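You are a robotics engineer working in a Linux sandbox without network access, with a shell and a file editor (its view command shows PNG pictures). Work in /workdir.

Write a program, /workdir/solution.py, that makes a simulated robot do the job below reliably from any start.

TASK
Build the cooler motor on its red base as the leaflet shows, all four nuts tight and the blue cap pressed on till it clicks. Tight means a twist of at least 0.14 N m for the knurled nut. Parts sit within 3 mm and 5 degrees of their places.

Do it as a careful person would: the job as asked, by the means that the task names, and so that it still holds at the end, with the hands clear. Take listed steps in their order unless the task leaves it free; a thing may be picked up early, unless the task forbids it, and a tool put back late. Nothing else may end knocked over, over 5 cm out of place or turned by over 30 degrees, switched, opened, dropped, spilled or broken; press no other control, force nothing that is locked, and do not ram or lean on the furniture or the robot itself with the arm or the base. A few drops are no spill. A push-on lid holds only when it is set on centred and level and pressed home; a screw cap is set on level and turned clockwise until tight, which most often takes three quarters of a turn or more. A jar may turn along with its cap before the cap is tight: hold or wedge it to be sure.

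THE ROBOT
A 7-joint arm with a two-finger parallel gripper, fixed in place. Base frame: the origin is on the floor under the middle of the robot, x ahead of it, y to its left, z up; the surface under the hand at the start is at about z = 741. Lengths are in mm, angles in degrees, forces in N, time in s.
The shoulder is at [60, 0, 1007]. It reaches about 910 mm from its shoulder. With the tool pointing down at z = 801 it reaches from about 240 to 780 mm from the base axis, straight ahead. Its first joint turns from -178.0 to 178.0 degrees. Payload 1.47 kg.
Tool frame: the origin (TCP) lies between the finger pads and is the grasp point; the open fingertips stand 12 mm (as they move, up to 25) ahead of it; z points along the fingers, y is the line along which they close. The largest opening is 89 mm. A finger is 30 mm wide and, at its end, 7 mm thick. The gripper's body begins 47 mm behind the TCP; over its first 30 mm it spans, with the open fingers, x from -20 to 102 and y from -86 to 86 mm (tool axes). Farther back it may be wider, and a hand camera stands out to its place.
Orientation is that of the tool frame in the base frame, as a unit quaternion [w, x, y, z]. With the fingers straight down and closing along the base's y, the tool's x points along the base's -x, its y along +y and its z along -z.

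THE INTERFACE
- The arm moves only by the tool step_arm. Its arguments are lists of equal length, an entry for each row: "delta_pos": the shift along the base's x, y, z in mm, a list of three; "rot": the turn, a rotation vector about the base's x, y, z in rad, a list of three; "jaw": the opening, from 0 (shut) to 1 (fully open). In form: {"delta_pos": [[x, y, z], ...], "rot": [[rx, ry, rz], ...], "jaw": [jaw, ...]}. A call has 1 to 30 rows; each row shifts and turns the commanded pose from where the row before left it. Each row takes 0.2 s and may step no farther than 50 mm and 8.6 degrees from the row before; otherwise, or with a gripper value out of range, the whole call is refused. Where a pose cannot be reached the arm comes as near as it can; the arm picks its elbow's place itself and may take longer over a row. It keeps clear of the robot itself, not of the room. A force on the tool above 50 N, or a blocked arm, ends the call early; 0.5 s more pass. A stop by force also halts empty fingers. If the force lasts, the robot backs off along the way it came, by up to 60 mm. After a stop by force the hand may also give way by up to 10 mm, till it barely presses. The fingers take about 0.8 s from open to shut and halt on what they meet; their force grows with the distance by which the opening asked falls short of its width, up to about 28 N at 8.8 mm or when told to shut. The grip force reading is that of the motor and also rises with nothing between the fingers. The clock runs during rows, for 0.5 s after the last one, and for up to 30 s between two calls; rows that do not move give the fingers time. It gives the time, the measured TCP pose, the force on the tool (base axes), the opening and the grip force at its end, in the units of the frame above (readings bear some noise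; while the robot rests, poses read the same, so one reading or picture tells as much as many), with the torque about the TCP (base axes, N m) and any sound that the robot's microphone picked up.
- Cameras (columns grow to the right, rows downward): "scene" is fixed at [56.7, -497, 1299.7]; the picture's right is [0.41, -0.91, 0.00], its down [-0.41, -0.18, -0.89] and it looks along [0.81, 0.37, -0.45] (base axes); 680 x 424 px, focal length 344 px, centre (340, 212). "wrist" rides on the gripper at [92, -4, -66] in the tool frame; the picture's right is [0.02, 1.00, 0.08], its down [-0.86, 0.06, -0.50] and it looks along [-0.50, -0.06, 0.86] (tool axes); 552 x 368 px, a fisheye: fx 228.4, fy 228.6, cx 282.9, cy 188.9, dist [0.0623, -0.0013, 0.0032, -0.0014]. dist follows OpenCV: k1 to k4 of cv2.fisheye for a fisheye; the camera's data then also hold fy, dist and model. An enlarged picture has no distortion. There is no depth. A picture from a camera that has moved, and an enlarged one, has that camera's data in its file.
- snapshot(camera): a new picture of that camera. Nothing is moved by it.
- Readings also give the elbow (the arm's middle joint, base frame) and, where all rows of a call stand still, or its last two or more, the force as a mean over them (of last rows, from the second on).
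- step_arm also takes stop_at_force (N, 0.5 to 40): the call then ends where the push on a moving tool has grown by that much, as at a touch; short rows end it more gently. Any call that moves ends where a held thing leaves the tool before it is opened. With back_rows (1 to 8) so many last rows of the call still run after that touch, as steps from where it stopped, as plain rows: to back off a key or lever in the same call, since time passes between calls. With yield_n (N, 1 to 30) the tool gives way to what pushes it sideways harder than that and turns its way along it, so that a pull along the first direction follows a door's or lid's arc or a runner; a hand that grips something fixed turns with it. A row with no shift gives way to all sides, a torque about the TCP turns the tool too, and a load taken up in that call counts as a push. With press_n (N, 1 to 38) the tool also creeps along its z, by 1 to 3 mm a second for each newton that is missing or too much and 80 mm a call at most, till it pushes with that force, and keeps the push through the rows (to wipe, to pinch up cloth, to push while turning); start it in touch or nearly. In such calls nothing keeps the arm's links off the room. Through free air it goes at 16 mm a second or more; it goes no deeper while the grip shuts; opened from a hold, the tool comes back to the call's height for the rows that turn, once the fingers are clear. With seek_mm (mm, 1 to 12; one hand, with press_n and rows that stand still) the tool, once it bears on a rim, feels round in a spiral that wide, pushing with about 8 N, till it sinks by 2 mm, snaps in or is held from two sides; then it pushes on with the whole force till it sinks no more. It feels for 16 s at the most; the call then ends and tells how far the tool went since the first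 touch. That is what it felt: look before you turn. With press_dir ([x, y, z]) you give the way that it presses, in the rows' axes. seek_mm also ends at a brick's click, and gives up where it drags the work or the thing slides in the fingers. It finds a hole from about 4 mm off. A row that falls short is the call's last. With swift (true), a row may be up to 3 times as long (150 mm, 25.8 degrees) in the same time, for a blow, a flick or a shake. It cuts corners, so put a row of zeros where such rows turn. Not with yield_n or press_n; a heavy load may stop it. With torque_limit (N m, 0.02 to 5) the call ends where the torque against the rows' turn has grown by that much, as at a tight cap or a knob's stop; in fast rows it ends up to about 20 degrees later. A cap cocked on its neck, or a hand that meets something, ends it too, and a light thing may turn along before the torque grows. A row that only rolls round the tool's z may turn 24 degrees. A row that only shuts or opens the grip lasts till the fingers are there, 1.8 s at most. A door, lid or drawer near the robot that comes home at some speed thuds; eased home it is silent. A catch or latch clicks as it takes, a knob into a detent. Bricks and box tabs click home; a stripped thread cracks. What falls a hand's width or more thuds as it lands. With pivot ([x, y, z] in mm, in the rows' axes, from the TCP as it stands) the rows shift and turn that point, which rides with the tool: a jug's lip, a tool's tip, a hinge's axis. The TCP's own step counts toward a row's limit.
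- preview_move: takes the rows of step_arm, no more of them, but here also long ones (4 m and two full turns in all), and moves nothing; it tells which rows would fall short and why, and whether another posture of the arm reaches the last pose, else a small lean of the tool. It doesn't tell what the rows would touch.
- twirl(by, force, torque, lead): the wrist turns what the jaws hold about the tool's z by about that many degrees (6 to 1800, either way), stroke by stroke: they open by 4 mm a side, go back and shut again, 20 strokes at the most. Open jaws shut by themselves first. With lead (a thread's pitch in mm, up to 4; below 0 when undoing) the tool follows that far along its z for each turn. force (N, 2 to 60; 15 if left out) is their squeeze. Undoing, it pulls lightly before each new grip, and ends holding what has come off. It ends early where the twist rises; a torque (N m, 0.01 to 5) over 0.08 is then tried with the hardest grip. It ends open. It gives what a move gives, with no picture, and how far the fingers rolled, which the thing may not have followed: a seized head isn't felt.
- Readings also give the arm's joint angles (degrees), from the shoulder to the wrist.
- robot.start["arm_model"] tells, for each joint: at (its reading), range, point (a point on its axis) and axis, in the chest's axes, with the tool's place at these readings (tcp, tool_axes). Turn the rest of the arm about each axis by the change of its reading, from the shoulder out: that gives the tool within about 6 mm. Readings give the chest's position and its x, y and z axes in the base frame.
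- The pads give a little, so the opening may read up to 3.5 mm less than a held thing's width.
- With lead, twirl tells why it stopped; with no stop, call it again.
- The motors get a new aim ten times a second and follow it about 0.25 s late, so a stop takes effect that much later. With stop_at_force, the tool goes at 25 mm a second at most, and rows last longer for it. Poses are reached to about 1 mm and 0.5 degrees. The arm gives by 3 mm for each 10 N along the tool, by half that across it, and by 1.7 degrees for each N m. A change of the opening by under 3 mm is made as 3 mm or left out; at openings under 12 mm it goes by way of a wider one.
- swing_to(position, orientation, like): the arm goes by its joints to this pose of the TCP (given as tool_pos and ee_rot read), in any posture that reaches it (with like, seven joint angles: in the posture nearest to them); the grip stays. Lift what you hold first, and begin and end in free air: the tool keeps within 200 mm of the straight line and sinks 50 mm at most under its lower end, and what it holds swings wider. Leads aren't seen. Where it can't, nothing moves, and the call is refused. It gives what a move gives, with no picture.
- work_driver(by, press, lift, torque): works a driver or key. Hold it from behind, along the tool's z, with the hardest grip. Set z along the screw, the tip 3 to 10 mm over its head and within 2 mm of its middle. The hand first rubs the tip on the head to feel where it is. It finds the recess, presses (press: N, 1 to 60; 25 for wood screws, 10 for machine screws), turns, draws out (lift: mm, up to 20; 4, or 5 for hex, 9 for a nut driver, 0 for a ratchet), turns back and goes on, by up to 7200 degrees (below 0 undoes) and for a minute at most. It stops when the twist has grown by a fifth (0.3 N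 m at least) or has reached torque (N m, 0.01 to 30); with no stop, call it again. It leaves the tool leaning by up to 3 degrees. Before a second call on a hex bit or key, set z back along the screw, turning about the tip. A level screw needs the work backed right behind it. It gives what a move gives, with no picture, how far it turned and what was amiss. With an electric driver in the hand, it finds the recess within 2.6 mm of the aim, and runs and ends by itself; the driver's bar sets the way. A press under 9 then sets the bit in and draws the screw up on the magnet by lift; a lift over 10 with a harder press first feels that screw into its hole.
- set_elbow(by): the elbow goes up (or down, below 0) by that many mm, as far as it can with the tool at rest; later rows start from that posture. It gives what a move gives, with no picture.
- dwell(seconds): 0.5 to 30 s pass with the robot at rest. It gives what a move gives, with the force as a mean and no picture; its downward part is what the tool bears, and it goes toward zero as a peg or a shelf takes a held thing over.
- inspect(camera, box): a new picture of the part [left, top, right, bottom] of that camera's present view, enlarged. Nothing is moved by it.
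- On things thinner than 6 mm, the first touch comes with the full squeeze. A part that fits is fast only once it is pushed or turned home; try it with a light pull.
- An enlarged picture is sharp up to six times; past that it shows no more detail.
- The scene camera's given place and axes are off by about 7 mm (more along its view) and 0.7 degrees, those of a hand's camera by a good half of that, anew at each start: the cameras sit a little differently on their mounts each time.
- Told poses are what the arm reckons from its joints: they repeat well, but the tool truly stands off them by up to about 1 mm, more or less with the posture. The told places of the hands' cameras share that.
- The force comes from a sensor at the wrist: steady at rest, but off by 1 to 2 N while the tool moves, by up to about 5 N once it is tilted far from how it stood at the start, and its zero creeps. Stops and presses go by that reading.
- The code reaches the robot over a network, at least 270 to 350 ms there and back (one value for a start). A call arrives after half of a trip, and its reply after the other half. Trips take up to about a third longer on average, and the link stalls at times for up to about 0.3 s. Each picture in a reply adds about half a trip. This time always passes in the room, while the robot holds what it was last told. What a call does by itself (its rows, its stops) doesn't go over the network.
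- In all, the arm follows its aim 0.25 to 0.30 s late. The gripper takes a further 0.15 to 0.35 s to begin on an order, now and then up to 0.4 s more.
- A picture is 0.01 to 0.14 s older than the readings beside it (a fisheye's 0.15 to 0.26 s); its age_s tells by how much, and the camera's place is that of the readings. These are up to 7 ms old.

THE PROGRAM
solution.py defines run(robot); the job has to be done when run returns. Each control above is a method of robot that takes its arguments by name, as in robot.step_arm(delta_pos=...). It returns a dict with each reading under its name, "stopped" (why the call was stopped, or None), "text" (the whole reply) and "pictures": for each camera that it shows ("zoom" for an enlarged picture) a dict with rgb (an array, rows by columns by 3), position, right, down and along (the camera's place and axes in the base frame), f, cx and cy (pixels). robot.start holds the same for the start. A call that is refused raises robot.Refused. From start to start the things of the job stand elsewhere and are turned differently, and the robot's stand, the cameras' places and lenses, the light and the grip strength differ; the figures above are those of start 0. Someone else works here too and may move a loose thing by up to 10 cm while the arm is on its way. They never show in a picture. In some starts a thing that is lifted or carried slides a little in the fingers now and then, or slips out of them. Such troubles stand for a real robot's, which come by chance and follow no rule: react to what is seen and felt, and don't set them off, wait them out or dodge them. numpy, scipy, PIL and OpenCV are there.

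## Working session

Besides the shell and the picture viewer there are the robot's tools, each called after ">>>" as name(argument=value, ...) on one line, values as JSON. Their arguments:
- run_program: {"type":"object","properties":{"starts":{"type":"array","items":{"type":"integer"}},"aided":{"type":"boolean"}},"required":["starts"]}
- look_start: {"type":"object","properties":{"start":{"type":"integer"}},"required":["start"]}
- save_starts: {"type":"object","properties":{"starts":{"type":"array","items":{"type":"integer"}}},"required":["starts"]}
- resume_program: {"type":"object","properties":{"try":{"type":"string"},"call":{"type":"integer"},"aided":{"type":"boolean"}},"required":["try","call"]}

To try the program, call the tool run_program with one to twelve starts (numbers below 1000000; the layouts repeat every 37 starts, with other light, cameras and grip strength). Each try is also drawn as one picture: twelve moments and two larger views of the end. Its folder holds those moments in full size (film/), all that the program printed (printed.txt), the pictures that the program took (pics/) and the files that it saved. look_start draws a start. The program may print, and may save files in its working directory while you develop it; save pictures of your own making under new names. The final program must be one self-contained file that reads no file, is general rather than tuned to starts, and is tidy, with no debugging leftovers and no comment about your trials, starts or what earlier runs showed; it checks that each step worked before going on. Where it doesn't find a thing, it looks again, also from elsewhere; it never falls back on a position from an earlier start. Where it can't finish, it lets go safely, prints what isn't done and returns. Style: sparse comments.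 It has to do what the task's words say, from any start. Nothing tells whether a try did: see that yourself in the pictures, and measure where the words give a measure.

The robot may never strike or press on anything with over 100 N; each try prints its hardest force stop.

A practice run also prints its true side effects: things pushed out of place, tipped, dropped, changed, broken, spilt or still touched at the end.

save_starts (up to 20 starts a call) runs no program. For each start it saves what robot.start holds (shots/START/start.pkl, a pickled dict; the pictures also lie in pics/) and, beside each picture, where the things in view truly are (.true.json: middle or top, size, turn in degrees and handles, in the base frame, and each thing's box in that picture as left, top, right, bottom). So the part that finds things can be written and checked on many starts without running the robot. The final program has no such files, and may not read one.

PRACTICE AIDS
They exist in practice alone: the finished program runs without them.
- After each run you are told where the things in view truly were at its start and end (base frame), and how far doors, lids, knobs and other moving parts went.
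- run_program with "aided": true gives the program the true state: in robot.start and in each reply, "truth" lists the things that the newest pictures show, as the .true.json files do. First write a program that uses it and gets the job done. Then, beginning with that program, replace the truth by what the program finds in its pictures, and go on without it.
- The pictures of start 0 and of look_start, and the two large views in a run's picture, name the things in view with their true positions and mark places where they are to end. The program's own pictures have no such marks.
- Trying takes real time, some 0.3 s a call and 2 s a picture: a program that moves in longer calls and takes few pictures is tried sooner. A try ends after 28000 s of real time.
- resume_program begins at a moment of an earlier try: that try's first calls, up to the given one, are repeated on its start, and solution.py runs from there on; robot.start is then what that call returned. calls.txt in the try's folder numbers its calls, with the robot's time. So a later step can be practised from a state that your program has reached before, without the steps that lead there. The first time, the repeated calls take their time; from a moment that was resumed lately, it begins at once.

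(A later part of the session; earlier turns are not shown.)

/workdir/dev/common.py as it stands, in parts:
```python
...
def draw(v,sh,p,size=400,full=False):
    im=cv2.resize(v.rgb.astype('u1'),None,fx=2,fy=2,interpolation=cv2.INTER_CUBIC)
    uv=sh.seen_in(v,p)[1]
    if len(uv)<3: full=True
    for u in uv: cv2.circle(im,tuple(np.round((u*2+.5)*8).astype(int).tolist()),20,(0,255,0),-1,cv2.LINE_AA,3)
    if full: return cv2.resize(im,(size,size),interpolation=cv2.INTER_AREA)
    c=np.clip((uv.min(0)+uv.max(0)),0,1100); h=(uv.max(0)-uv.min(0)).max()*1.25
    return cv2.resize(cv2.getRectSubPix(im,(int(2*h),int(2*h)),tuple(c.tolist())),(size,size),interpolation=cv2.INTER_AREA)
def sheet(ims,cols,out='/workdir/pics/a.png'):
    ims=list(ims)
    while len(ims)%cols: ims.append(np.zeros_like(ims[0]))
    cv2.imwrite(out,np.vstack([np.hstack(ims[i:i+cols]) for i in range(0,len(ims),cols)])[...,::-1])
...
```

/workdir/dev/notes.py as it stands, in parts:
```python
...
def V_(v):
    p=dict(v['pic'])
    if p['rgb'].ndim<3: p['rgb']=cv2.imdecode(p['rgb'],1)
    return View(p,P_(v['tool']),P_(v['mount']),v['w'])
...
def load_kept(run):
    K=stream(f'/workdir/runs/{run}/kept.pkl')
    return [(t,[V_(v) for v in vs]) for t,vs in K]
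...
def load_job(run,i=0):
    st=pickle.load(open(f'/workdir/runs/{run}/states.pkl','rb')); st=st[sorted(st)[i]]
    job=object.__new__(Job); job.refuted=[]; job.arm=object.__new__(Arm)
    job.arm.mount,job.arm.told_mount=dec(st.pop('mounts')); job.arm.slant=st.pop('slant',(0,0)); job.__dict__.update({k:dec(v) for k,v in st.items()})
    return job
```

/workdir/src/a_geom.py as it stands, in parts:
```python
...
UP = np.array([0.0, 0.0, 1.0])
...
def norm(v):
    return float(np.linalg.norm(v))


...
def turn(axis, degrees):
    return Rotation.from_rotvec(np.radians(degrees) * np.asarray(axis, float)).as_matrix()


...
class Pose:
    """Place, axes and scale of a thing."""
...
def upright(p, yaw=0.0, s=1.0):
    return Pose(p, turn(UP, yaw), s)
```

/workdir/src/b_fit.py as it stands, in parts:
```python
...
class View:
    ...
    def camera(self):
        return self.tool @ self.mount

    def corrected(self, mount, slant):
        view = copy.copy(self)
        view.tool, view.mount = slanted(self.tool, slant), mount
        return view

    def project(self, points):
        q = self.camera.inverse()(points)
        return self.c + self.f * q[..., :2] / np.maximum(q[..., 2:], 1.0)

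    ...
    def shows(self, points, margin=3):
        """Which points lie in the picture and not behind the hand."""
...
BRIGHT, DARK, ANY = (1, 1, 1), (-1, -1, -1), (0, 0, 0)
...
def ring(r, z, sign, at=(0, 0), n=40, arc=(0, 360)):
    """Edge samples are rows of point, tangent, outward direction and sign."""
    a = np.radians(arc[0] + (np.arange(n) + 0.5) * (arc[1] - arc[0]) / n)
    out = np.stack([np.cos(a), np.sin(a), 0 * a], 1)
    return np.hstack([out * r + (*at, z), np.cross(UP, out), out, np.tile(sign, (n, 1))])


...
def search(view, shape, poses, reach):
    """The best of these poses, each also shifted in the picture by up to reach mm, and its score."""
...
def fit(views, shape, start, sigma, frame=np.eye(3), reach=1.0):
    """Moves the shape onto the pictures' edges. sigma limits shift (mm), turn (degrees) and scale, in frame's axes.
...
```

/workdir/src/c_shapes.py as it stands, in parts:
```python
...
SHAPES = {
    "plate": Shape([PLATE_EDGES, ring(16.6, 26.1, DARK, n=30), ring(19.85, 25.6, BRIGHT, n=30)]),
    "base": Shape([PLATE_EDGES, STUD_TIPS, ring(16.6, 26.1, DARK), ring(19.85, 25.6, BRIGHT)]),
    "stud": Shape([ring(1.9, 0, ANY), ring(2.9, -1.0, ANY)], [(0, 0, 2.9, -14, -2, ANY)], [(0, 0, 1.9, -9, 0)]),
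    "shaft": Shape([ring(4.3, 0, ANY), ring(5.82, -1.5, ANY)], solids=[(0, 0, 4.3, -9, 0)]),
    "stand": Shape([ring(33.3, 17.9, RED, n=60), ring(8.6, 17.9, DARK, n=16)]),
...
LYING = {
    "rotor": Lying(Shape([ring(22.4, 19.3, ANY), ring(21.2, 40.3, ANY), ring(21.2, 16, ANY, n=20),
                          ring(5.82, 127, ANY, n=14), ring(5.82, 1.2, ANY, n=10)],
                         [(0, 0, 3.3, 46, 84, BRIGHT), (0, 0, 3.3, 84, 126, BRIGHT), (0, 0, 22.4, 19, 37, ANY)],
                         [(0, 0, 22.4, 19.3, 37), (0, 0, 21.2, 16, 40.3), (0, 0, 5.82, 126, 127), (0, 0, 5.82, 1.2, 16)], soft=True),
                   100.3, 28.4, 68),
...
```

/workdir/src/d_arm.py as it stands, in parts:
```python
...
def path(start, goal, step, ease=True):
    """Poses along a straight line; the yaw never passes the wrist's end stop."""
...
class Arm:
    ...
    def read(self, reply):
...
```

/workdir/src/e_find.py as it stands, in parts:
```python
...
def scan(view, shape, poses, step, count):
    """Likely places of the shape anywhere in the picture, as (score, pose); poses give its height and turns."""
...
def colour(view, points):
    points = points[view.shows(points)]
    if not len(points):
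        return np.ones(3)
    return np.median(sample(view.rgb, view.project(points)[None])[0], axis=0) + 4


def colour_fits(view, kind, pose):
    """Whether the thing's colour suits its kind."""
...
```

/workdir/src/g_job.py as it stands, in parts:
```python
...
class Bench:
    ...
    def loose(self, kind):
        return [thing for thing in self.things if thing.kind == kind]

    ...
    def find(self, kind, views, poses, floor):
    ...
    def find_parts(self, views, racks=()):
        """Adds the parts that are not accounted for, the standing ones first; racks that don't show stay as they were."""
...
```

```bash
cd /workdir && cat dev/tail.py dev/notes.py dev/mk.sh dev/lg.sh dev/tr.sh dev/nn.py dev/inj.py; ls runs/035_start49 runs/035_start80
```

```text
import pickle,os,time,traceback
np.set_printoptions(suppress=True,precision=2,linewidth=200)
LOG=open('log.txt','w'); NOTES=[]; CALLS=[0]; T0=time.time(); SIM=[0]
def log(*a):
    print('[%d %.0fs %.0fr]'%(CALLS[0],SIM[0],time.time()-T0),*[round(float(x),3) if isinstance(x,float) else x for x in a],file=LOG,flush=True)
KEPT=open('kept.pkl','wb'); NOTEF=open('notes.pkl','wb')
def keep(tag,views): pickle.dump((tag,[packv(v) for v in views]),KEPT); KEPT.flush()
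def debug(*a): pass
def packv(v): return dict(pic=dict(rgb=cv2.imencode('.png',v.rgb)[1],f=v.f,cx=v.c[0]+.5,cy=v.c[1]+.5),tool=v.tool.__dict__,mount=v.mount.__dict__,w=v.width)
def note(tag,view,shape,found,guess):
    log('  #%d'%len(NOTES),tag,'score %.2f share %.2f'%(found.score,found.share),'d(tool)',(found.p-guess.p)@view.tool.R,'s %.3f'%(found.s/guess.s),'rot',np.degrees(rotvec(found.R@guess.R.T))@view.tool.R)
    NOTES.append(0); pickle.dump((tag,packv(view),shape.__dict__,found.__dict__,guess.__dict__),NOTEF); NOTEF.flush()
class Spy:
    def __init__(s,r): s.r=r; s.start=r.start; s.Refused=r.Refused
    def __getattr__(s,n):
        def f(**k):
            o=getattr(s.r,n)(**k); CALLS[0]+=1; SIM[0]=o.get('time',SIM[0])
            for t in o.get('truth') or []: TRUE[(t['name'],)+tuple(np.round(np.array(t['centre'])/4).astype(int))]=t
            extra={a:b for a,b in o.items() if b is not None and a not in ('time','tool_pos','ee_rot','wrist_force','mean force','torque','grip_width','grasp_force','joint angles','elbow','chest position','chest axes','text','pictures','truth')}
            extra={a:str(b)[:70] for a,b in extra.items() if not any(w in a for w in ('times;','so far','joints allow','taken','stopped in'))}
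            if extra and 'as much as was asked' not in o['text']: log('     *',extra)
            elif len(extra)>1: log('     *',extra)
            return o
        return f
TRUE={}
_la=Bench.look_again
def la(self,wanted):
    TRUE.clear(); _la(self,wanted)
    mids=[(t,t.pose([0,0,PARTS[t.kind].height/2])) for t in self.things]; hit=set()
    for t in TRUE.values():
        c=np.array(t['centre']); n=t['name'].split()[-1].replace('block','stand')
        if n not in PARTS: continue
        m=[id(a) for a,p in mids if a.kind==n and norm(p-c)<6]; hit|=set(m)
        on=min(norm((c-self.axis(k))[:2]) for k in (None,0,1,2,3))<4
        tilt=t.get('tilt') or 0
        if not on and (not m or min(abs(tilt-a) for a in (0,90,100,180*(n in ('spacer','nut','sleeve','bearing'))))>6):
            log('ODD' if m else 'UNSEEN',n,c[:2].round(),'level',round(c[2]-self.table),'tilt',round(tilt),'from base',self.base.inverse()(c)[:2].round())
    for a,p in mids:
        if TRUE and id(a) not in hit and a.kind not in ('board','stand','nut','cap'): log('PHANTOM',a.kind,p.round(),round(a.pose.tilt),a.pose.score)
Bench.look_again=la
def enc(x):
    if isinstance(x,Pose): return ('P',x.__dict__)
    if isinstance(x,Thing): return ('T',{k:enc(v) for k,v in x.__dict__.items() if k!='shape'})
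    if isinstance(x,list): return [enc(v) for v in x]
    return x
def dec(x):
    if isinstance(x,tuple) and len(x)==2 and isinstance(x[0],str) and x[0] in ('P','T'):
        o=object.__new__(Pose if x[0]=='P' else Thing); o.__dict__.update({k:dec(v) for k,v in x[1].items()}); return o
    if isinstance(x,list): return [dec(v) for v in x]
    return x
def run(robot):
    job=Job(Spy(robot)); states={}; log(time.strftime('%X'))
    try:
        if robot.start['time']>1:
            import glob,re
            now=robot.start['time']; runs=glob.glob(RESUME)
            r=min(runs,key=lambda r:min(abs(float(t)-now) for t in [open(r+'/calls.txt').read().split('\n')[-2].split()[1]]+re.findall(r' (\d+)s \d+r\] SLIP True',open(r+'/log.txt').read())[-1:]))
            st=pickle.load(open(r+'/states.pkl','rb')); t=max(t for t in st if t<now+3); st=st[t]; log('resumed',r)
            if now>t+5:
                kind=[s.kind for s in STEPS.values() for _ in range(4 if s.guide=='stud' else 1)][len(st['done'])]
                st['things']=[x for x in st['things'] if x[1]['kind']!=kind]; st['surveys']=3
                globals()['LAST']=len(st['done'])+1+(kind=='fan')
            job.arm.mount,job.arm.told_mount=dec(st.pop('mounts')); job.arm.slant=st.pop('slant',(0,0)); job.__dict__.update({k:dec(v) for k,v in st.items()})
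        else:
            job.prepare()
        for name,k in job.steps()[len(job.done):LAST]:
            job.arm.weigh()
            states[SIM[0]]=dict({k:enc(v) for k,v in job.__dict__.items() if k!='arm'},mounts=enc([job.arm.mount,job.arm.told_mount]),slant=job.arm.slant)
            pickle.dump(states,open('states.pkl','wb'))
            log('=====',name,k,__import__('resource').getrusage(0).ru_maxrss//1000,'MB')
            job.fit_part(name,k)
        log('ALL DONE')
    except Exception: log(traceback.format_exc())
    try: job.retire()
    except Exception: log(traceback.format_exc())
    log(time.strftime('%X'),'cpu',time.process_time(),'MB',__import__('resource').getrusage(0).ru_maxrss//1000)
exec(open('/workdir/dev/common.py').read())
def V_(v):
    p=dict(v['pic'])
    if p['rgb'].ndim<3: p['rgb']=cv2.imdecode(p['rgb'],1)
    return View(p,P_(v['tool']),P_(v['mount']),v['w'])
def stream(f):
    f=open(glob.glob(f)[0],'rb'); out=[]
    while True:
        try: x=pickle.load(f)
        except Exception: return out
        out+=x if isinstance(x,list) else [x]
def load_notes(run):
    N=stream(f'/workdir/runs/{run}/notes.pkl'); out=[]
    for tag,v,sh,f,g in N:
        s=object.__new__(Shape); s.__dict__.update(sh)
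        fo=P_(f); fo.score=f.get('score',0)
        out.append((tag,V_(v),s,fo,P_(g)))
    return out
if __name__=='__main__' and len(sys.argv)>2 and sys.argv[0].endswith('notes.py'):
    N=load_notes(sys.argv[1]); ids=[int(a) for a in sys.argv[2:]]
    ims=[]
    for i in ids:
        tag,v,s,f,g=N[i]; im=draw(v,s,f,500 if len(ids)<=3 else 380,True)
        cv2.putText(im,'%d %s %.2f'%(i,tag,f.score),(4,14),0,0.45,(255,255,0),1); ims.append(im)
    sheet(ims,min(len(ids),4))
def load_kept(run):
    K=stream(f'/workdir/runs/{run}/kept.pkl')
    return [(t,[V_(v) for v in vs]) for t,vs in K]
def dec(x):
    if isinstance(x,tuple) and len(x)==2 and isinstance(x[0],str) and x[0] in ('P','T'):
        o=object.__new__(Pose if x[0]=='P' else Thing); o.__dict__.update({k:dec(v) for k,v in x[1].items()}); return o
    if isinstance(x,list): return [dec(v) for v in x]
    return x
def load_job(run,i=0):
    st=pickle.load(open(f'/workdir/runs/{run}/states.pkl','rb')); st=st[sorted(st)[i]]
    job=object.__new__(Job); job.refuted=[]; job.arm=object.__new__(Arm)
    job.arm.mount,job.arm.told_mount=dec(st.pop('mounts')); job.arm.slant=st.pop('slant',(0,0)); job.__dict__.update({k:dec(v) for k,v in st.items()})
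    return job
#!/bin/bash
# usage: mk.sh LAST [RESUME_RUN] [EXTRA_FILE]
cd /workdir; (cat src/*.py dev/tail.py $3; echo "LAST=$1; RESUME='/workdir/runs/$2'") > solution.py; python3 -m py_compile solution.py
#!/bin/bash
# usage: lg.sh RUN FROM_PATTERN [TO_PATTERN]
sed -n "/$2/,/${3:-ZZZZ}/p" /workdir/runs/$1/log.txt | grep -v '\^^\|~~~\|  File ' | sed "s/'//g; s/ s 1.000//; s/ rot \[[-0. ]*\]//; s/ share 1.00//; s/  */ /g; s/ [0-9]*r\]/]/" | cut -c1-${W:-170}
#!/bin/bash
cd /workdir
for d in runs/$1_*; do r=$(basename $d); echo "== $r slips $(grep -c 'SLIP True' $d/log.txt) pushed $(grep -c PUSHED $d/log.txt) $(grep -o 'ALL DONE' $d/log.txt)"; dev/lg.sh $r . | grep 'TROUBLE\|SLID\|UNSEEN\|ODD\|PHANTOM\|Error\|passed its' | grep -v 'the part slipped' | sed 's/ [0-9]*s\]/]/' | awk '{k=$0; sub(/^[^ ]* /,"",k); if(!(k in s)) print; s[k]=1}' | cut -c1-100; done
exec(open('/workdir/dev/notes.py').read())
ims=[]
for a in sys.argv[2:]:
    s,ids=a.split(':'); N=load_notes(sys.argv[1]+'_start'+s)
    for i in map(int,ids.split(',')):
        tag,v,sh,f,g=N[i]; im=draw(v,sh,f,330,True)
        cv2.putText(im,'%s:%d %s %.2f'%(s,i,tag,f.score),(4,14),0,0.45,(255,255,0),1); ims.append(im)
sheet(ims,min(len(ims),5))
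RATE=0.36
class Inject(Spy):
    """Opens the fingers at a random moment of a carry, to exercise the recovery."""
    job=None; left=None; cur=None
    def step_arm(s,**k):
        f=Spy.__getattr__(s,'step_arm'); job=Inject.job; n=len(k['jaw'])
        if job is None or job.load is None or job.load.seen is None or k['jaw'][0]>0: return f(**k)
        if s.cur is not job.load:
            s.cur=job.load; s.left=int(RNG.integers(3,26)) if RNG.random()<RATE*(1 if job.load.kind in ('spacer',) else 1.3) else None
        if s.left is None or 'stop_at_force' in k: return f(**k)
        if s.left>=n-1: s.left=max(0,s.left-n); return f(**k)
        i=s.left; s.left=None; m=min(n,i+4); w=min(1,(job.arm.width+7)/88.7)
        log('INJECT',job.load.kind)
        o=f(delta_pos=k['delta_pos'][:m]+[[0,0,0]]*2*(m<i+4 and m<29),rot=k['rot'][:m]+[[0,0,0]]*2*(m<i+4 and m<29),jaw=[0]*i+[w]*(m-i)+[w]*2*(m<i+4 and m<29))
        o=f(delta_pos=[[0,0,0]],rot=[[0,0,0]],jaw=[0]); o['stopped']='the held thing left the tool'
        return o
_init=Bench.__init__
def init(self,robot):
    global RNG
    RNG=np.random.default_rng(int(abs(robot.start['pictures']['scene']['position'][0])*1000+robot.start['time']*10))
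    _init(self,Inject(robot.r)); Inject.job=self
Bench.__init__=init
TRIES=7
TRIES=14
_fetch=Handling.fetch; NONE=[0]
def fetch(self,kind):
    try: _fetch(self,kind); NONE[0]=0
    except Lost as e:
        NONE[0]+='within reach' in str(e)
        if NONE[0]>=3: raise Stuck('given up: '+str(e))
        raise
Handling.fetch=fetch
runs/035_start49:
calls.txt
film
film.png
kept.pkl
log.txt
notes.pkl
pics
printed.txt
solution.py
states.pkl

runs/035_start80:
calls.txt
film
film.png
kept.pkl
log.txt
notes.pkl
pics
printed.txt
solution.py
states.pkl
```

```bash
cd /workdir && grep -n "UNSEEN" runs/035_start49/printed.txt | cut -c1-170 | head -20; echo; grep -n "UNSEEN" runs/035_start80/printed.txt | cut -c1-170 | head -8; echo; grep -n "UNSEEN" runs/035_start45/printed.txt | cut -c1-170 | head; grep -h leaflet runs/035_start49/printed.txt runs/035_start80/printed.txt | head -4 | cut -c1-200
```

```text
(no output)
```

```bash
cd /workdir && for s in 49 80 45; do echo == $s; grep "UNSEEN\|leaflet" runs/035_start$s/log.txt | cut -c1-150 | head -12; done; cat dev/common.py
```

```text
== 49
[52 86s 95r] leaflet [[877.0, -254.0], [794.0, 176.0]]
[667 1219s 1527r] UNSEEN sleeve [818. 240.] level 8 tilt 0 from base [234.  71.]
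[703 1291s 1599r] UNSEEN sleeve [818. 240.] level 8 tilt 0 from base [234.  71.]
[968 1820s 2805r] UNSEEN sleeve [818. 240.] level 8 tilt 0 from base [233.  72.]
[1003 1894s 2864r] UNSEEN sleeve [818. 240.] level 8 tilt 0 from base [234.  72.]
[1039 1965s 2924r] UNSEEN sleeve [818. 240.] level 8 tilt 0 from base [233.  72.]
[1074 2033s 2983r] UNSEEN sleeve [818. 240.] level 8 tilt 0 from base [233.  72.]
== 80
[52 87s 113r] leaflet [[786.0, -194.0], [912.0, 171.0]]
[1340 2950s 4141r] UNSEEN sleeve [812. 250.] level 9 tilt 90 from base [ 344. -170.]
[1384 3042s 4225r] UNSEEN sleeve [812. 250.] level 9 tilt 90 from base [ 344. -170.]
[1429 3136s 4304r] UNSEEN sleeve [812. 250.] level 9 tilt 90 from base [ 344. -170.]
== 45
[53 85s 115r] leaflet [[880.0, -70.0], [774.0, 355.0]]
[288 551s 820r] UNSEEN rotor [ 632. -189.] level 66 tilt 0 from base [-210.  -69.]
[413 811s 1205r] UNSEEN rotor [412. 102.] level 23 tilt 90 from base [-38. 246.]
[436 871s 1313r] UNSEEN rotor [412. 102.] level 23 tilt 90 from base [-38. 246.]
[459 930s 1463r] UNSEEN rotor [412. 102.] level 23 tilt 90 from base [-38. 247.]
import glob,pickle,sys,json,time
for f in sorted(glob.glob('/workdir/src/*.py')): exec(compile(open(f).read(),f,'exec'))
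np.set_printoptions(suppress=True,precision=2,linewidth=170)
def P_(d): return Pose(d['p'],d['R'],d.get('s',1))
def load_survey(i):
    f=sorted(glob.glob(f'/workdir/runs/*_start{i}/survey.pkl'))[-1]
    log,truth=pickle.load(open(f,'rb')); V={}
    for tag,pic,tool,mount,w,rd in log:
        v=View(pic,P_(tool),P_(mount),w); v.read=P_(rd); V.setdefault(tag,[]).append(v)
    return V,truth
def mosaic(views,z,res=1.0):
    X,Y=np.meshgrid(np.arange(1000,350,-res),np.arange(560,-560,-res),indexing='ij')
    P=np.stack([X,Y,0*X+z],-1); out=np.zeros(X.shape+(3,),'f4'); best=np.full(X.shape,1e9)
    for v in views:
        d=np.linalg.norm(P[...,:2]-v.camera.p[:2],axis=-1); ok=v.shows(P)&(d<best)
        out[ok]=sample(v.rgb,v.project(P))[ok]; best[ok]=d[ok]
    return out.astype('u1')
def draw(v,sh,p,size=400,full=False):
    im=cv2.resize(v.rgb.astype('u1'),None,fx=2,fy=2,interpolation=cv2.INTER_CUBIC)
    uv=sh.seen_in(v,p)[1]
    if len(uv)<3: full=True
    for u in uv: cv2.circle(im,tuple(np.round((u*2+.5)*8).astype(int).tolist()),20,(0,255,0),-1,cv2.LINE_AA,3)
    if full: return cv2.resize(im,(size,size),interpolation=cv2.INTER_AREA)
    c=np.clip((uv.min(0)+uv.max(0)),0,1100); h=(uv.max(0)-uv.min(0)).max()*1.25
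    return cv2.resize(cv2.getRectSubPix(im,(int(2*h),int(2*h)),tuple(c.tolist())),(size,size),interpolation=cv2.INTER_AREA)
def sheet(ims,cols,out='/workdir/pics/a.png'):
    ims=list(ims)
    while len(ims)%cols: ims.append(np.zeros_like(ims[0]))
    cv2.imwrite(out,np.vstack([np.hstack(ims[i:i+cols]) for i in range(0,len(ims),cols)])[...,::-1])
def log(*a): print(*a)
def note(*a): pass
```

```bash
cd /workdir && export OMP_NUM_THREADS=1 && cat > /tmp/a.py <<'E'
exec(open('/workdir/dev/notes.py').read())
ims=[]
for run,pt in (('035_start49',(818,240)),('035_start80',(812,250))):
    job=load_job(run,0); K=load_kept(run)
    S=[vs for t,vs in K if t=='survey' and len(vs)==11]
    print(run,len(S),[ (t.kind,t.pose.p.round()) for t in job.things if t.kind=='sleeve'])
    for vs in (S[1],S[len(S)//2],S[-2],S[-1]):
        p=np.array([*pt,job.table+8])
        v=min((v for v in vs if v.shows(p[None])[0]),key=lambda v:norm(v.camera.p-p))
        uv=v.project(p)
        im=cv2.getRectSubPix(v.rgb,(220,220),tuple(map(float,uv)))
        ims.append(cv2.resize(im,(330,330),interpolation=cv2.INTER_CUBIC))
sheet(ims,4)
E
python3 /tmp/a.py
```

```text
035_start49 19 [('sleeve', array([817., 240., 739.]))]
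035_start80 20 [('sleeve', array([825., 228., 731.]))]
```

View /workdir/pics/a.png

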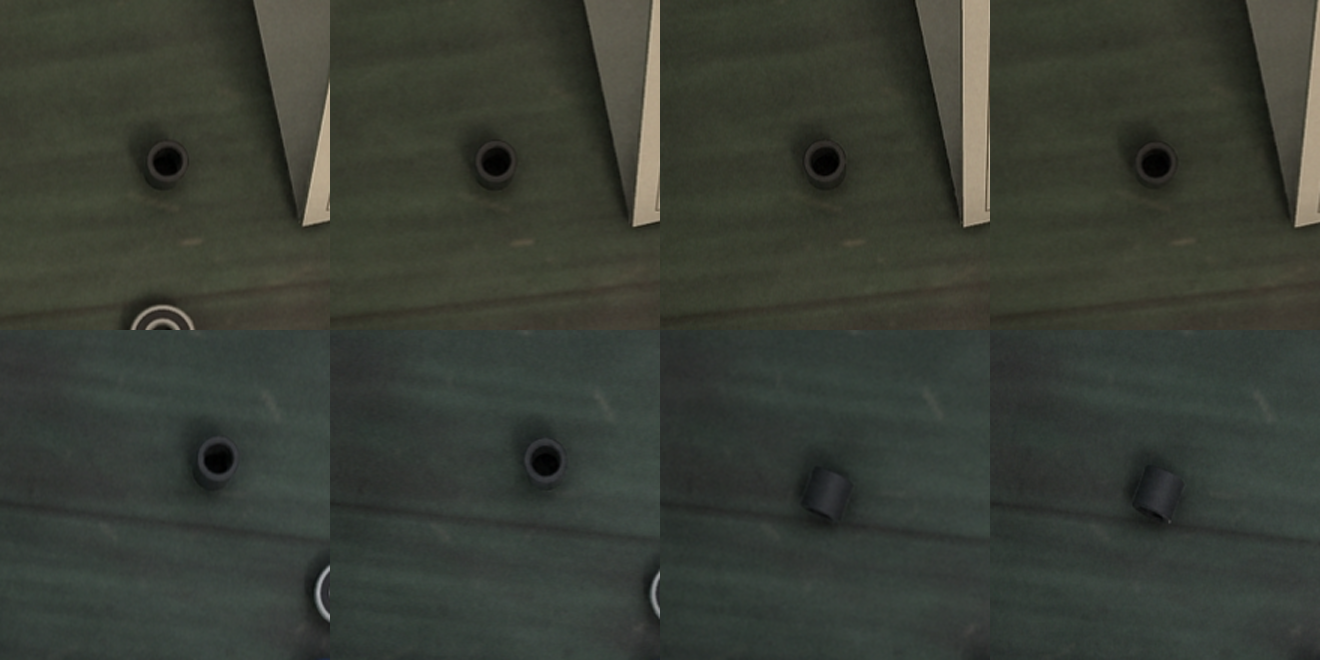

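```bash
cd /workdir && export OMP_NUM_THREADS=1 && cat > /tmp/a.py <<'E'
exec(open('/workdir/dev/notes.py').read())
import os
def first(run):
    f=open(f'/workdir/runs/{run}/kept.pkl','rb'); x=pickle.load(f)
    x=x[0] if isinstance(x,list) else x
    return [V_(v) for v in x[1]]
seen=set(); ims=[]
for d in sorted(glob.glob('runs/0[23]*'),reverse=True):
    run=os.path.basename(d); s=run.split('start')[1]
    if s in seen or not os.path.exists(d+'/states.pkl') or not os.path.exists(d+'/kept.pkl'): continue
    try: job=load_job(run,0)
    except Exception as e: continue
    if job.done: continue
    seen.add(s)
    sl=job.loose('sleeve')
    if not sl: print(run,'none'); continue
    pose=sl[0].pose; p=pose([0,0,8])
    vs=[v.corrected(job.arm.mount,job.arm.slant) for v in first(run)]
    v=min((v for v in vs if v.shows(p[None],40)[0]),key=lambda v:norm(v.camera.p-p))
    pose=fit([v],SHAPES['sleeve'],search(v,SHAPES['sleeve'],[pose],4)[1],[3,3,0,0,0,5,0])
    c=lambda r,z: colour(v,pose(ring(r,z,ANY)[:,:3])).astype(int)
    print(run,'score %.2f'%pose.score,'bore',c(3,16),'r6',c(6,16),'top',c(8,17),'table',c(24,0),'med',np.median(v.rgb[::8,::8,1])+4,colour_fits(v,'sleeve',pose))
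    ims.append(cv2.resize(cv2.getRectSubPix(v.rgb,(80,80),tuple(map(float,v.project(p)))),(140,140),interpolation=cv2.INTER_CUBIC))
    cv2.putText(ims[-1],s,(4,14),0,0.45,(255,255,0),1)
sheet(ims,10)
E
python3 /tmp/a.py
```

```text
035_start80 score 0.66 bore [7 8 8] r6 [25 26 26] top [59 60 63] table [58 65 60] med 67.0 True
035_start56 score 0.72 bore [7 7 6] r6 [20 20 21] top [55 55 57] table [59 67 64] med 67.0 True
035_start54 score 0.64 bore [13 11 10] r6 [26 23 23] top [58 54 55] table [74 75 67] med 96.0 True
035_start53 score 0.66 bore [12 13 13] r6 [23 25 24] top [43 45 45] table [59 69 62] med 94.0 True
035_start52 score 0.64 bore [ 9 12 10] r6 [29 33 32] top [50 56 54] table [49 65 55] med 64.0 True
035_start51 score 0.69 bore [7 7 7] r6 [26 28 27] top [62 67 69] table [64 76 68] med 73.0 True
035_start50 score 0.59 bore [6 7 6] r6 [26 25 25] top [53 51 52] table [61 64 59] med 59.0 True
035_start49 score 0.68 bore [8 8 7] r6 [22 21 17] top [55 52 46] table [59 62 49] med 66.0 True
035_start48 score 0.66 bore [7 7 7] r6 [21 22 24] top [56 57 60] table [63 69 66] med 68.0 True
035_start47 score 0.67 bore [6 6 6] r6 [23 25 24] top [61 64 61] table [60 69 62] med 59.0 True
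035_start46 score 0.72 bore [23 25 24] r6 [33 35 34] top [73 75 75] table [64 68 64] med 84.0 True
035_start45 score 0.60 bore [10 11 10] r6 [23 24 24] top [50 53 50] table [60 70 61] med 104.0 True
028_start55 score 0.74 bore [10 11 10] r6 [29 29 29] top [54 54 55] table [82 91 82] med 85.0 True
028_start44 score 0.32 bore [ 9 11 10] r6 [33 35 34] top [43 47 45] table [62 72 64] med 91.0 True
028_start43 score 0.71 bore [11 11 10] r6 [24 22 20] top [50 46 44] table [65 68 60] med 72.0 True
028_start42 score 0.75 bore [ 8 11  9] r6 [20 27 27] top [59 70 71] table [60 83 71] med 83.0 True
028_start41 score 0.68 bore [ 9 10  9] r6 [25 25 25] top [53 52 52] table [66 72 65] med 75.0 True
028_start40 score 0.69 bore [8 7 7] r6 [19 16 18] top [78 70 72] table [79 76 73] med 80.0 True
028_start39 score 0.73 bore [ 9 10  8] r6 [27 28 26] top [53 54 52] table [63 72 60] med 59.0 True
028_start38 score 0.62 bore [7 7 7] r6 [16 19 17] top [37 41 39] table [47 55 44] med 79.0 True
028_start37 score 0.64 bore [8 9 8] r6 [30 31 28] top [56 58 53] table [66 75 62] med 76.0 True
028_start26 score 0.68 bore [7 8 7] r6 [21 23 21] top [41 44 41] table [47 56 45] med 61.0 True
028_start24 score 0.64 bore [28 28 28] r6 [33 33 33] top [71 70 71] table [80 86 84] med 86.0 True
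028_start23 score 0.66 bore [ 8 10  9] r6 [17 22 21] top [42 46 47] table [52 65 58] med 61.0 True
027_start22 score 0.67 bore [10 11 10] r6 [36 41 36] top [67 75 67] table [ 83 101  83] med 105.0 True
027_start21 score 0.72 bore [6 7 7] r6 [18 24 24] top [45 53 52] table [58 74 69] med 75.0 True
027_start20 score 0.68 bore [7 7 6] r6 [18 20 18] top [38 39 37] table [49 54 48] med 61.0 True
026_start4 score 0.65 bore [11 11 10] r6 [27 28 29] top [56 56 57] table [61 66 59] med 68.0 True
026_start3 score 0.68 bore [ 9 10  9] r6 [26 30 29] top [71 74 71] table [70 85 72] med 85.0 True
026_start2 score 0.71 bore [6 7 7] r6 [21 23 23] top [62 63 64] table [67 80 73] med 69.0 True
026_start18 score 0.68 bore [ 9 10 10] r6 [27 30 30] top [57 60 61] table [60 72 65] med 63.0 True
026_start17 score 0.64 bore [10 11  9] r6 [18 19 17] top [44 46 44] table [61 68 59] med 82.0 True
026_start16 score 0.75 bore [15 17 16] r6 [23 24 24] top [49 51 51] table [69 81 74] med 72.0 True
026_start13 score 0.73 bore [10 12 10] r6 [24 25 27] top [75 73 76] table [ 99 107 100] med 98.0 True
026_start12 score 0.67 bore [7 7 6] r6 [23 24 22] top [52 55 51] table [55 66 56] med 69.0 True
026_start11 score 0.67 bore [7 7 7] r6 [24 24 24] top [56 55 55] table [64 66 61] med 65.0 True
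026_start0 score 0.73 bore [8 8 8] r6 [26 25 26] top [73 71 71] table [93 95 86] med 96.0 True
023_start9 score 0.65 bore [29 29 31] r6 [31 30 34] top [82 79 89] table [74 77 80] med 89.0 True
023_start6 score 0.72 bore [ 9 11 10] r6 [25 26 26] top [60 60 62] table [64 75 69] med 79.0 True
023_start10 score 0.68 bore [12 13 12] r6 [39 35 38] top [80 75 78] table [80 81 77] med 70.0 True
023_start1 score 0.67 bore [13 14 13] r6 [32 34 34] top [62 65 66] table [62 70 60] med 101.0 True
022_start7 score 0.08 bore [60 69 66] r6 [61 72 68] top [61 72 68] table [61 75 71] med 79.0 False
022_start25 score 0.29 bore [88 45 39] r6 [88 45 40] top [87 47 42] table [59 62 60] med 67.0 True
021_start8 score 0.63 bore [8 9 9] r6 [19 19 21] top [38 36 40] table [53 58 54] med 86.0 True
021_start5 score 0.74 bore [16 20 16] r6 [27 28 27] top [64 61 62] table [69 77 66] med 74.0 True
021_start19 score 0.69 bore [7 8 7] r6 [27 27 23] top [77 77 70] table [70 82 66] med 80.0 True
021_start15 score 0.70 bore [14 16 14] r6 [26 26 26] top [48 47 48] table [58 65 58] med 55.0 True
021_start14 score 0.74 bore [7 7 7] r6 [21 22 19] top [61 62 58] table [69 78 63] med 74.0 True
```

View /workdir/pics/a.png

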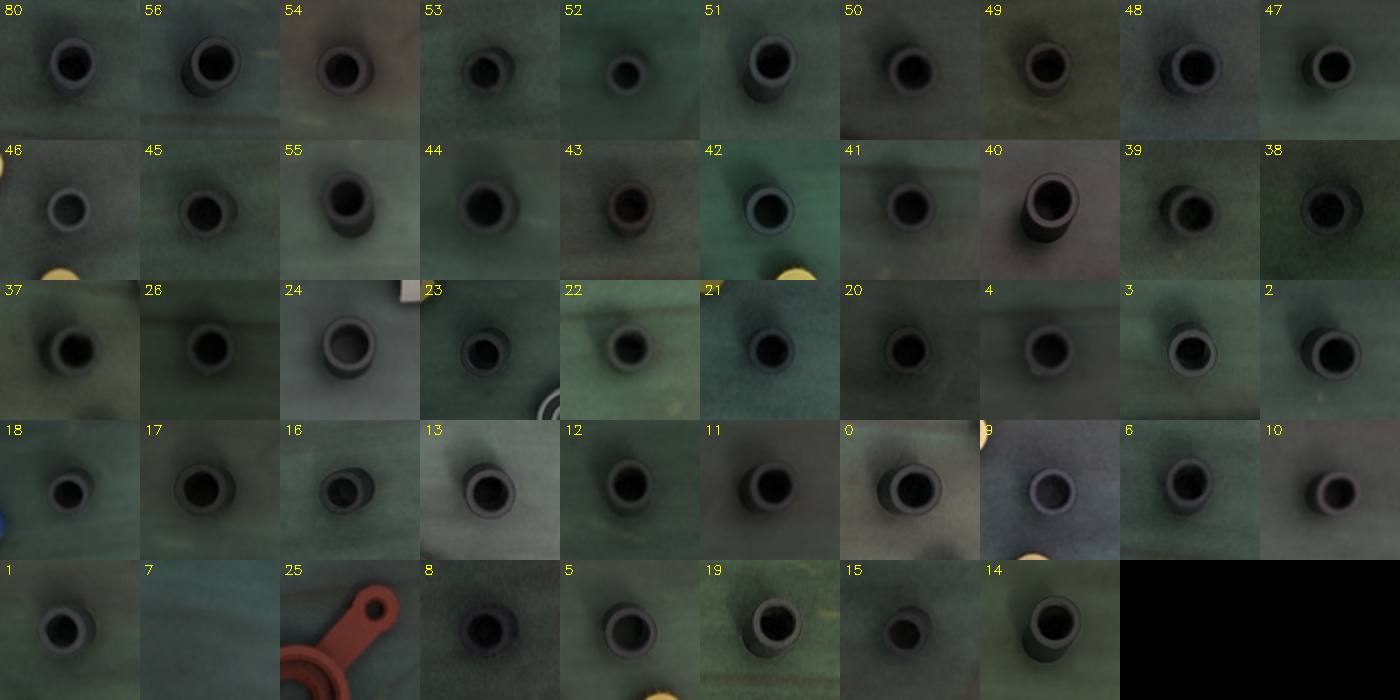

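```bash
cd /workdir && export OMP_NUM_THREADS=1 && grep -n "PHANTOM\|UNSEEN" runs/035_start49/log.txt | cut -c1-130 | head -14; grep -B1 "^\[667 " runs/035_start49/log.txt | grep things | cut -c1-600; grep "things\|PHANTOM" runs/035_start80/log.txt | tail -4 | cut -c1-400;  grep "^\[288 \|^\[2[78][0-9] " runs/035_start45/log.txt | cut -c1-600 | tail -5
```

```text
350:[667 1219s 1527r] UNSEEN sleeve [818. 240.] level 8 tilt 0 from base [234.  71.]
364:[703 1291s 1599r] UNSEEN sleeve [818. 240.] level 8 tilt 0 from base [234.  71.]
532:[968 1820s 2805r] UNSEEN sleeve [818. 240.] level 8 tilt 0 from base [233.  72.]
545:[1003 1894s 2864r] UNSEEN sleeve [818. 240.] level 8 tilt 0 from base [234.  72.]
558:[1039 1965s 2924r] UNSEEN sleeve [818. 240.] level 8 tilt 0 from base [233.  72.]
571:[1074 2033s 2983r] UNSEEN sleeve [818. 240.] level 8 tilt 0 from base [233.  72.]
[667 1219s 1527r] things [('board', 470, 209, 0.7), ('stand', 511, -269, 0.96), ('fan', 743, -286, 0.98), ('nut', 608, 286, 0.96), ('nut', 657, 211, 0.95), ('nut', 608, 338, 0.88), ('nut', 819, 241, 0.64), ('cap', 601, 170, 0.66)] {'sleeve': 1}
[1363 2992s 4182r] things [('board', 574, 110, 0.94), ('stand', 487, -344, 0.96), ('fan', 672, -215, 0.97), ('cap', 732, 174, 0.57)] {'sleeve': 1}
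[1384 3042s 4225r] things [('board', 574, 110, 0.94), ('stand', 487, -344, 0.96), ('fan', 672, -215, 0.97), ('cap', 732, 174, 0.57)] {'sleeve': 1}
[1407 3084s 4265r] things [('board', 574, 110, 0.95), ('stand', 487, -344, 0.96), ('fan', 672, -215, 0.97), ('cap', 732, 173, 0.8)] {'sleeve': 1}
[1429 3136s 4304r] things [('board', 574, 110, 0.95), ('stand', 487, -344, 0.96), ('fan', 672, -215, 0.97), ('cap', 732, 173, 0.8)] {'sleeve': 1}
[288 551s 820r] things [('board', 462, 150, 0.75), ('stand', 632, -188, 0.7), ('fan', 795, -237, 0.96), ('stator', 481, -55, 0.87), ('bracket', 727, -108, 0.83), ('bearing', 733, 239, 0.91), ('nut', 638, 201, 0.94), ('nut', 587, 332, 0.91), ('nut', 665, 364, 0.89), ('nut', 646, 438, 0.83), ('cap', 667, 157, 0.84), ('spacer', 482, 121, 0.92), ('spacer', 444, 121, 0.91), ('spacer', 424, 107, 0.89), ('sleeve', 711, 353, 0.63), ('spacer', 572, 87, 0.82, 90), ('spacer', 482, 105, 0.75, 90)] {'rotor': 1}
[288 551s 820r] UNSEEN rotor [ 632. -189.] level 66 tilt 0 from base [-210.  -69.]
[288 551s 821r] pick spacer [481.67 120.59 744.41] 0 15.96 0 0.0 12.478 fit 0
```

```bash
cd /workdir && export OMP_NUM_THREADS=1 && cat > /tmp/a.py <<'E'
exec(open('/workdir/dev/notes.py').read())
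def debug(kind,floor,fitted):
    if kind==KIND: print(kind,round(floor),[(round(s,2),round(p.score,2),p.p[:2].round().tolist(),round(p.tilt)) for s,p,v in sorted(fitted,key=lambda f:-f[1].score)[:4]])
def log(*a): pass
KIND='sleeve'
job=load_job('035_start80',-1); K=load_kept('035_start80'); S=[vs for t,vs in K if t=='survey' and len(vs)==11]
for vs in S[-3:]:
    job.things=[t for t in job.things if t.kind!='sleeve']; job.misses=[]
    job.find_parts(vs)
    p=np.array([812,250,job.table+9])
    for v in vs:
        if v.shows(p[None],20)[0]:
            poses=[Pose((0,0,job.table+9.2*job.scale),turn(UP,a)@turn((0,1,0),90),job.scale) for a in range(0,180,10)]
            print('   ',[(round(s,2),q.p[:2].round().tolist()) for s,q in scan(v,LYING['sleeve'].shape,poses,1.1,3)])
KIND='rotor'
job=load_job('035_start45',4); K=load_kept('035_start45'); S=[vs for t,vs in K if t=='survey' and len(vs)==11]
ims=[]
for vs in S[1:5]:
    job.things=[t for t in job.things if t.kind!='rotor']; job.misses=[]
    job.find('rotor',vs,[upright((0,0,job.table+1.1),0,job.scale)],job.table+1.1)
    p=np.array([632,-189,job.table+50])
    for v in vs:
        if v.shows(p[None],-30)[0]:
            ims.append(draw(v,SHAPES['rotor'],upright((632,-189,job.table+1.1),0,job.scale),300,True))
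    print(len(ims))
sheet(ims,5)
E
python3 /tmp/a.py
```

```text
sleeve 731 [(np.float64(0.0), 0.27, [693.0, -219.0], 0), (np.float64(0.24), 0.24, [804.0, 255.0], 0), (np.float64(0.24), 0.24, [818.0, 256.0], 0), (np.float64(0.0), 0.23, [745.0, 181.0], 0)]
sleeve 741 [(np.float64(0.31), 0.31, [563.0, 136.0], 0), (np.float64(0.29), 0.29, [545.0, 102.0], 0), (np.float64(0.0), 0.27, [542.0, 107.0], 0), (np.float64(0.0), 0.26, [564.0, 144.0], 0)]
sleeve 744 [(np.float64(0.27), 0.27, [573.0, -58.0], 0), (np.float64(0.19), 0.26, [629.0, -120.0], 0), (np.float64(0.19), 0.25, [633.0, -37.0], 0)]
sleeve 731 [(np.float64(0.0), 0.25, [442.0, -351.0], 90), (np.float64(0.24), 0.24, [811.0, 251.0], 90), (np.float64(0.24), 0.24, [417.0, -625.0], 90), (np.float64(0.24), 0.24, [545.0, 170.0], 90)]
sleeve 741 [(np.float64(0.27), 0.27, [560.0, 131.0], 90), (np.float64(0.25), 0.25, [554.0, 134.0], 90), (np.float64(0.0), 0.24, [587.0, 116.0], 90), (np.float64(0.0), 0.24, [608.0, 151.0], 90)]
sleeve 744 []
    [(0.64, [945.0, 95.0]), (0.64, [738.0, 177.0]), (0.63, [817.0, 246.0])]
sleeve 731 [(np.float64(0.0), 0.29, [652.0, -204.0], 0), (np.float64(0.0), 0.28, [657.0, -197.0], 0), (np.float64(0.0), 0.24, [693.0, -221.0], 0), (np.float64(0.0), 0.23, [659.0, -257.0], 0)]
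sleeve 741 [(np.float64(0.28), 0.28, [562.0, 134.0], 0), (np.float64(0.27), 0.27, [543.0, 99.0], 0), (np.float64(0.0), 0.26, [548.0, 101.0], 0), (np.float64(0.0), 0.25, [583.0, 178.0], 0)]
sleeve 744 [(np.float64(0.17), 0.22, [628.0, -119.0], 0), (np.float64(0.17), 0.22, [593.0, -114.0], 0)]
sleeve 731 [(np.float64(0.0), 0.25, [440.0, 19.0], 90), (np.float64(0.24), 0.24, [545.0, 165.0], 90), (np.float64(0.0), 0.2, [693.0, -226.0], 90), (np.float64(0.2), 0.2, [417.0, -625.0], 90)]
sleeve 741 [(np.float64(0.0), 0.28, [587.0, 116.0], 90), (np.float64(0.23), 0.23, [537.0, 91.0], 90), (np.float64(0.2), 0.2, [543.0, 91.0], 90), (np.float64(0.0), 0.2, [576.0, 172.0], 90)]
sleeve 744 [(np.float64(0.3), 0.3, [569.0, -66.0], 90), (np.float64(0.16), 0.21, [636.0, -120.0], 90)]
    [(0.65, [890.0, 57.0]), (0.65, [948.0, 98.0]), (0.64, [954.0, 40.0])]
sleeve 731 [(np.float64(0.26), 0.26, [493.0, 71.0], 0), (np.float64(0.25), 0.25, [800.0, 253.0], 0), (np.float64(0.0), 0.23, [652.0, -204.0], 0), (np.float64(0.22), 0.22, [820.0, 254.0], 0)]
sleeve 741 [(np.float64(0.0), 0.3, [566.0, 137.0], 0), (np.float64(0.0), 0.29, [580.0, 178.0], 0), (np.float64(0.28), 0.28, [541.0, 103.0], 0), (np.float64(0.26), 0.26, [561.0, 137.0], 0)]
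sleeve 744 [(np.float64(0.19), 0.25, [591.0, -116.0], 0)]
sleeve 731 [(np.float64(0.0), 0.24, [694.0, -226.0], 90), (np.float64(0.23), 0.23, [543.0, 165.0], 90), (np.float64(0.0), 0.22, [492.0, 67.0], 90), (np.float64(0.2), 0.2, [414.0, -623.0], 90)]
sleeve 741 [(np.float64(0.29), 0.29, [561.0, 135.0], 90), (np.float64(0.0), 0.27, [607.0, 150.0], 90), (np.float64(0.0), 0.26, [573.0, 172.0], 90), (np.float64(0.0), 0.21, [588.0, 118.0], 90)]
sleeve 744 [(np.float64(0.17), 0.22, [571.0, -104.0], 90), (np.float64(0.13), 0.13, [564.0, -114.0], 90), (np.float64(0.0), 0.11, [596.0, -135.0], 90)]
    [(0.65, [950.0, 98.0]), (0.62, [892.0, 65.0]), (0.62, [817.0, 247.0])]
rotor 736 [(0.62, 0.62, [632.0, -188.0], 0), (0.23, 0.23, [626.0, -204.0], 0), (0.21, 0.21, [732.0, -54.0], 0), (0.15, 0.2, [814.0, 247.0], 0)]
2
rotor 736 [(0.62, 0.62, [633.0, -188.0], 0), (0.29, 0.29, [686.0, -123.0], 0), (0.13, 0.22, [650.0, -166.0], 0), (0.16, 0.21, [774.0, -263.0], 0)]
6
rotor 736 [(0.65, 0.65, [632.0, -188.0], 0), (0.22, 0.22, [625.0, -204.0], 0), (0.15, 0.2, [814.0, 246.0], 0), (0.18, 0.18, [680.0, -152.0], 0)]
8
rotor 736 [(0.34, 0.34, [632.0, -189.0], 0), (0.2, 0.27, [833.0, 166.0], 0), (0.0, 0.21, [853.0, 129.0], 0), (0.14, 0.19, [767.0, -254.0], 0)]
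11
```

View /workdir/pics/a.png

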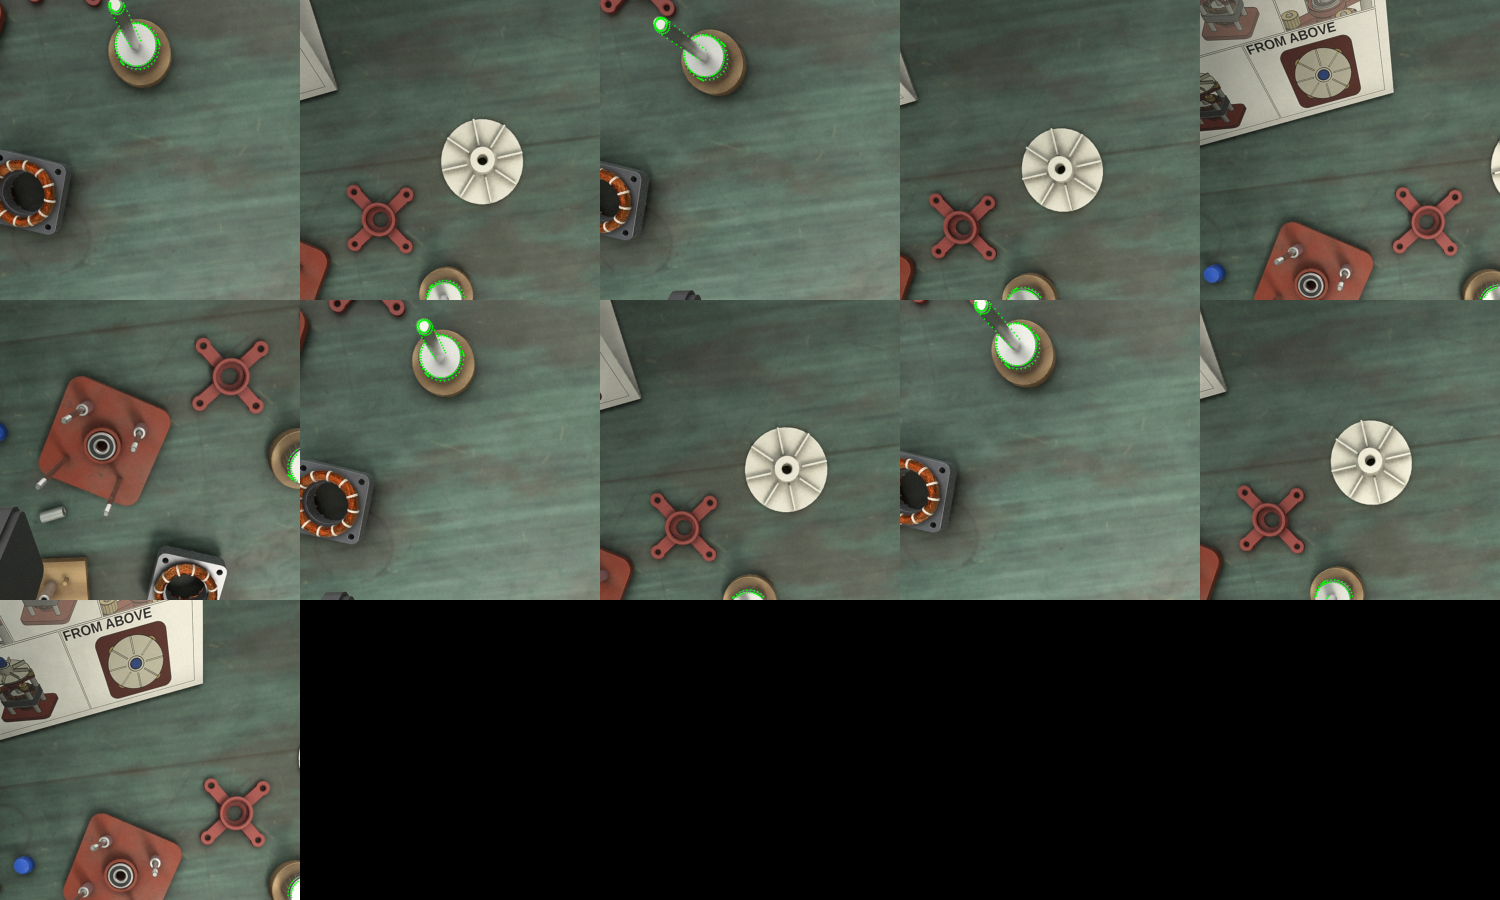

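```bash
cd /workdir && for f in runs/0*/log.txt; do a=$(grep -o "('sleeve', [0-9-]*, [0-9-]*, [0-9.]*, 90)\|UNSEEN sleeve.*tilt 90\|pick sleeve \[[^]]*\] 90" $f | cut -c1-50 | sort -u | head -4 | tr '\n' ' '); [ -n "$a" ] && echo "$f $a"; done | cut -c1-250
```

```text
runs/022_start25/log.txt ('sleeve', 797, -122, 0.45, 90) 
runs/035_start52/log.txt ('sleeve', 660, 137, 0.64, 90) ('sleeve', 673, 80, 0.63, 90) UNSEEN sleeve [668.  81.] level 10 tilt 90 pick sleeve [660.45 136.91 758.64] 90 
runs/035_start80/log.txt UNSEEN sleeve [812. 250.] level 9 tilt 90 
```

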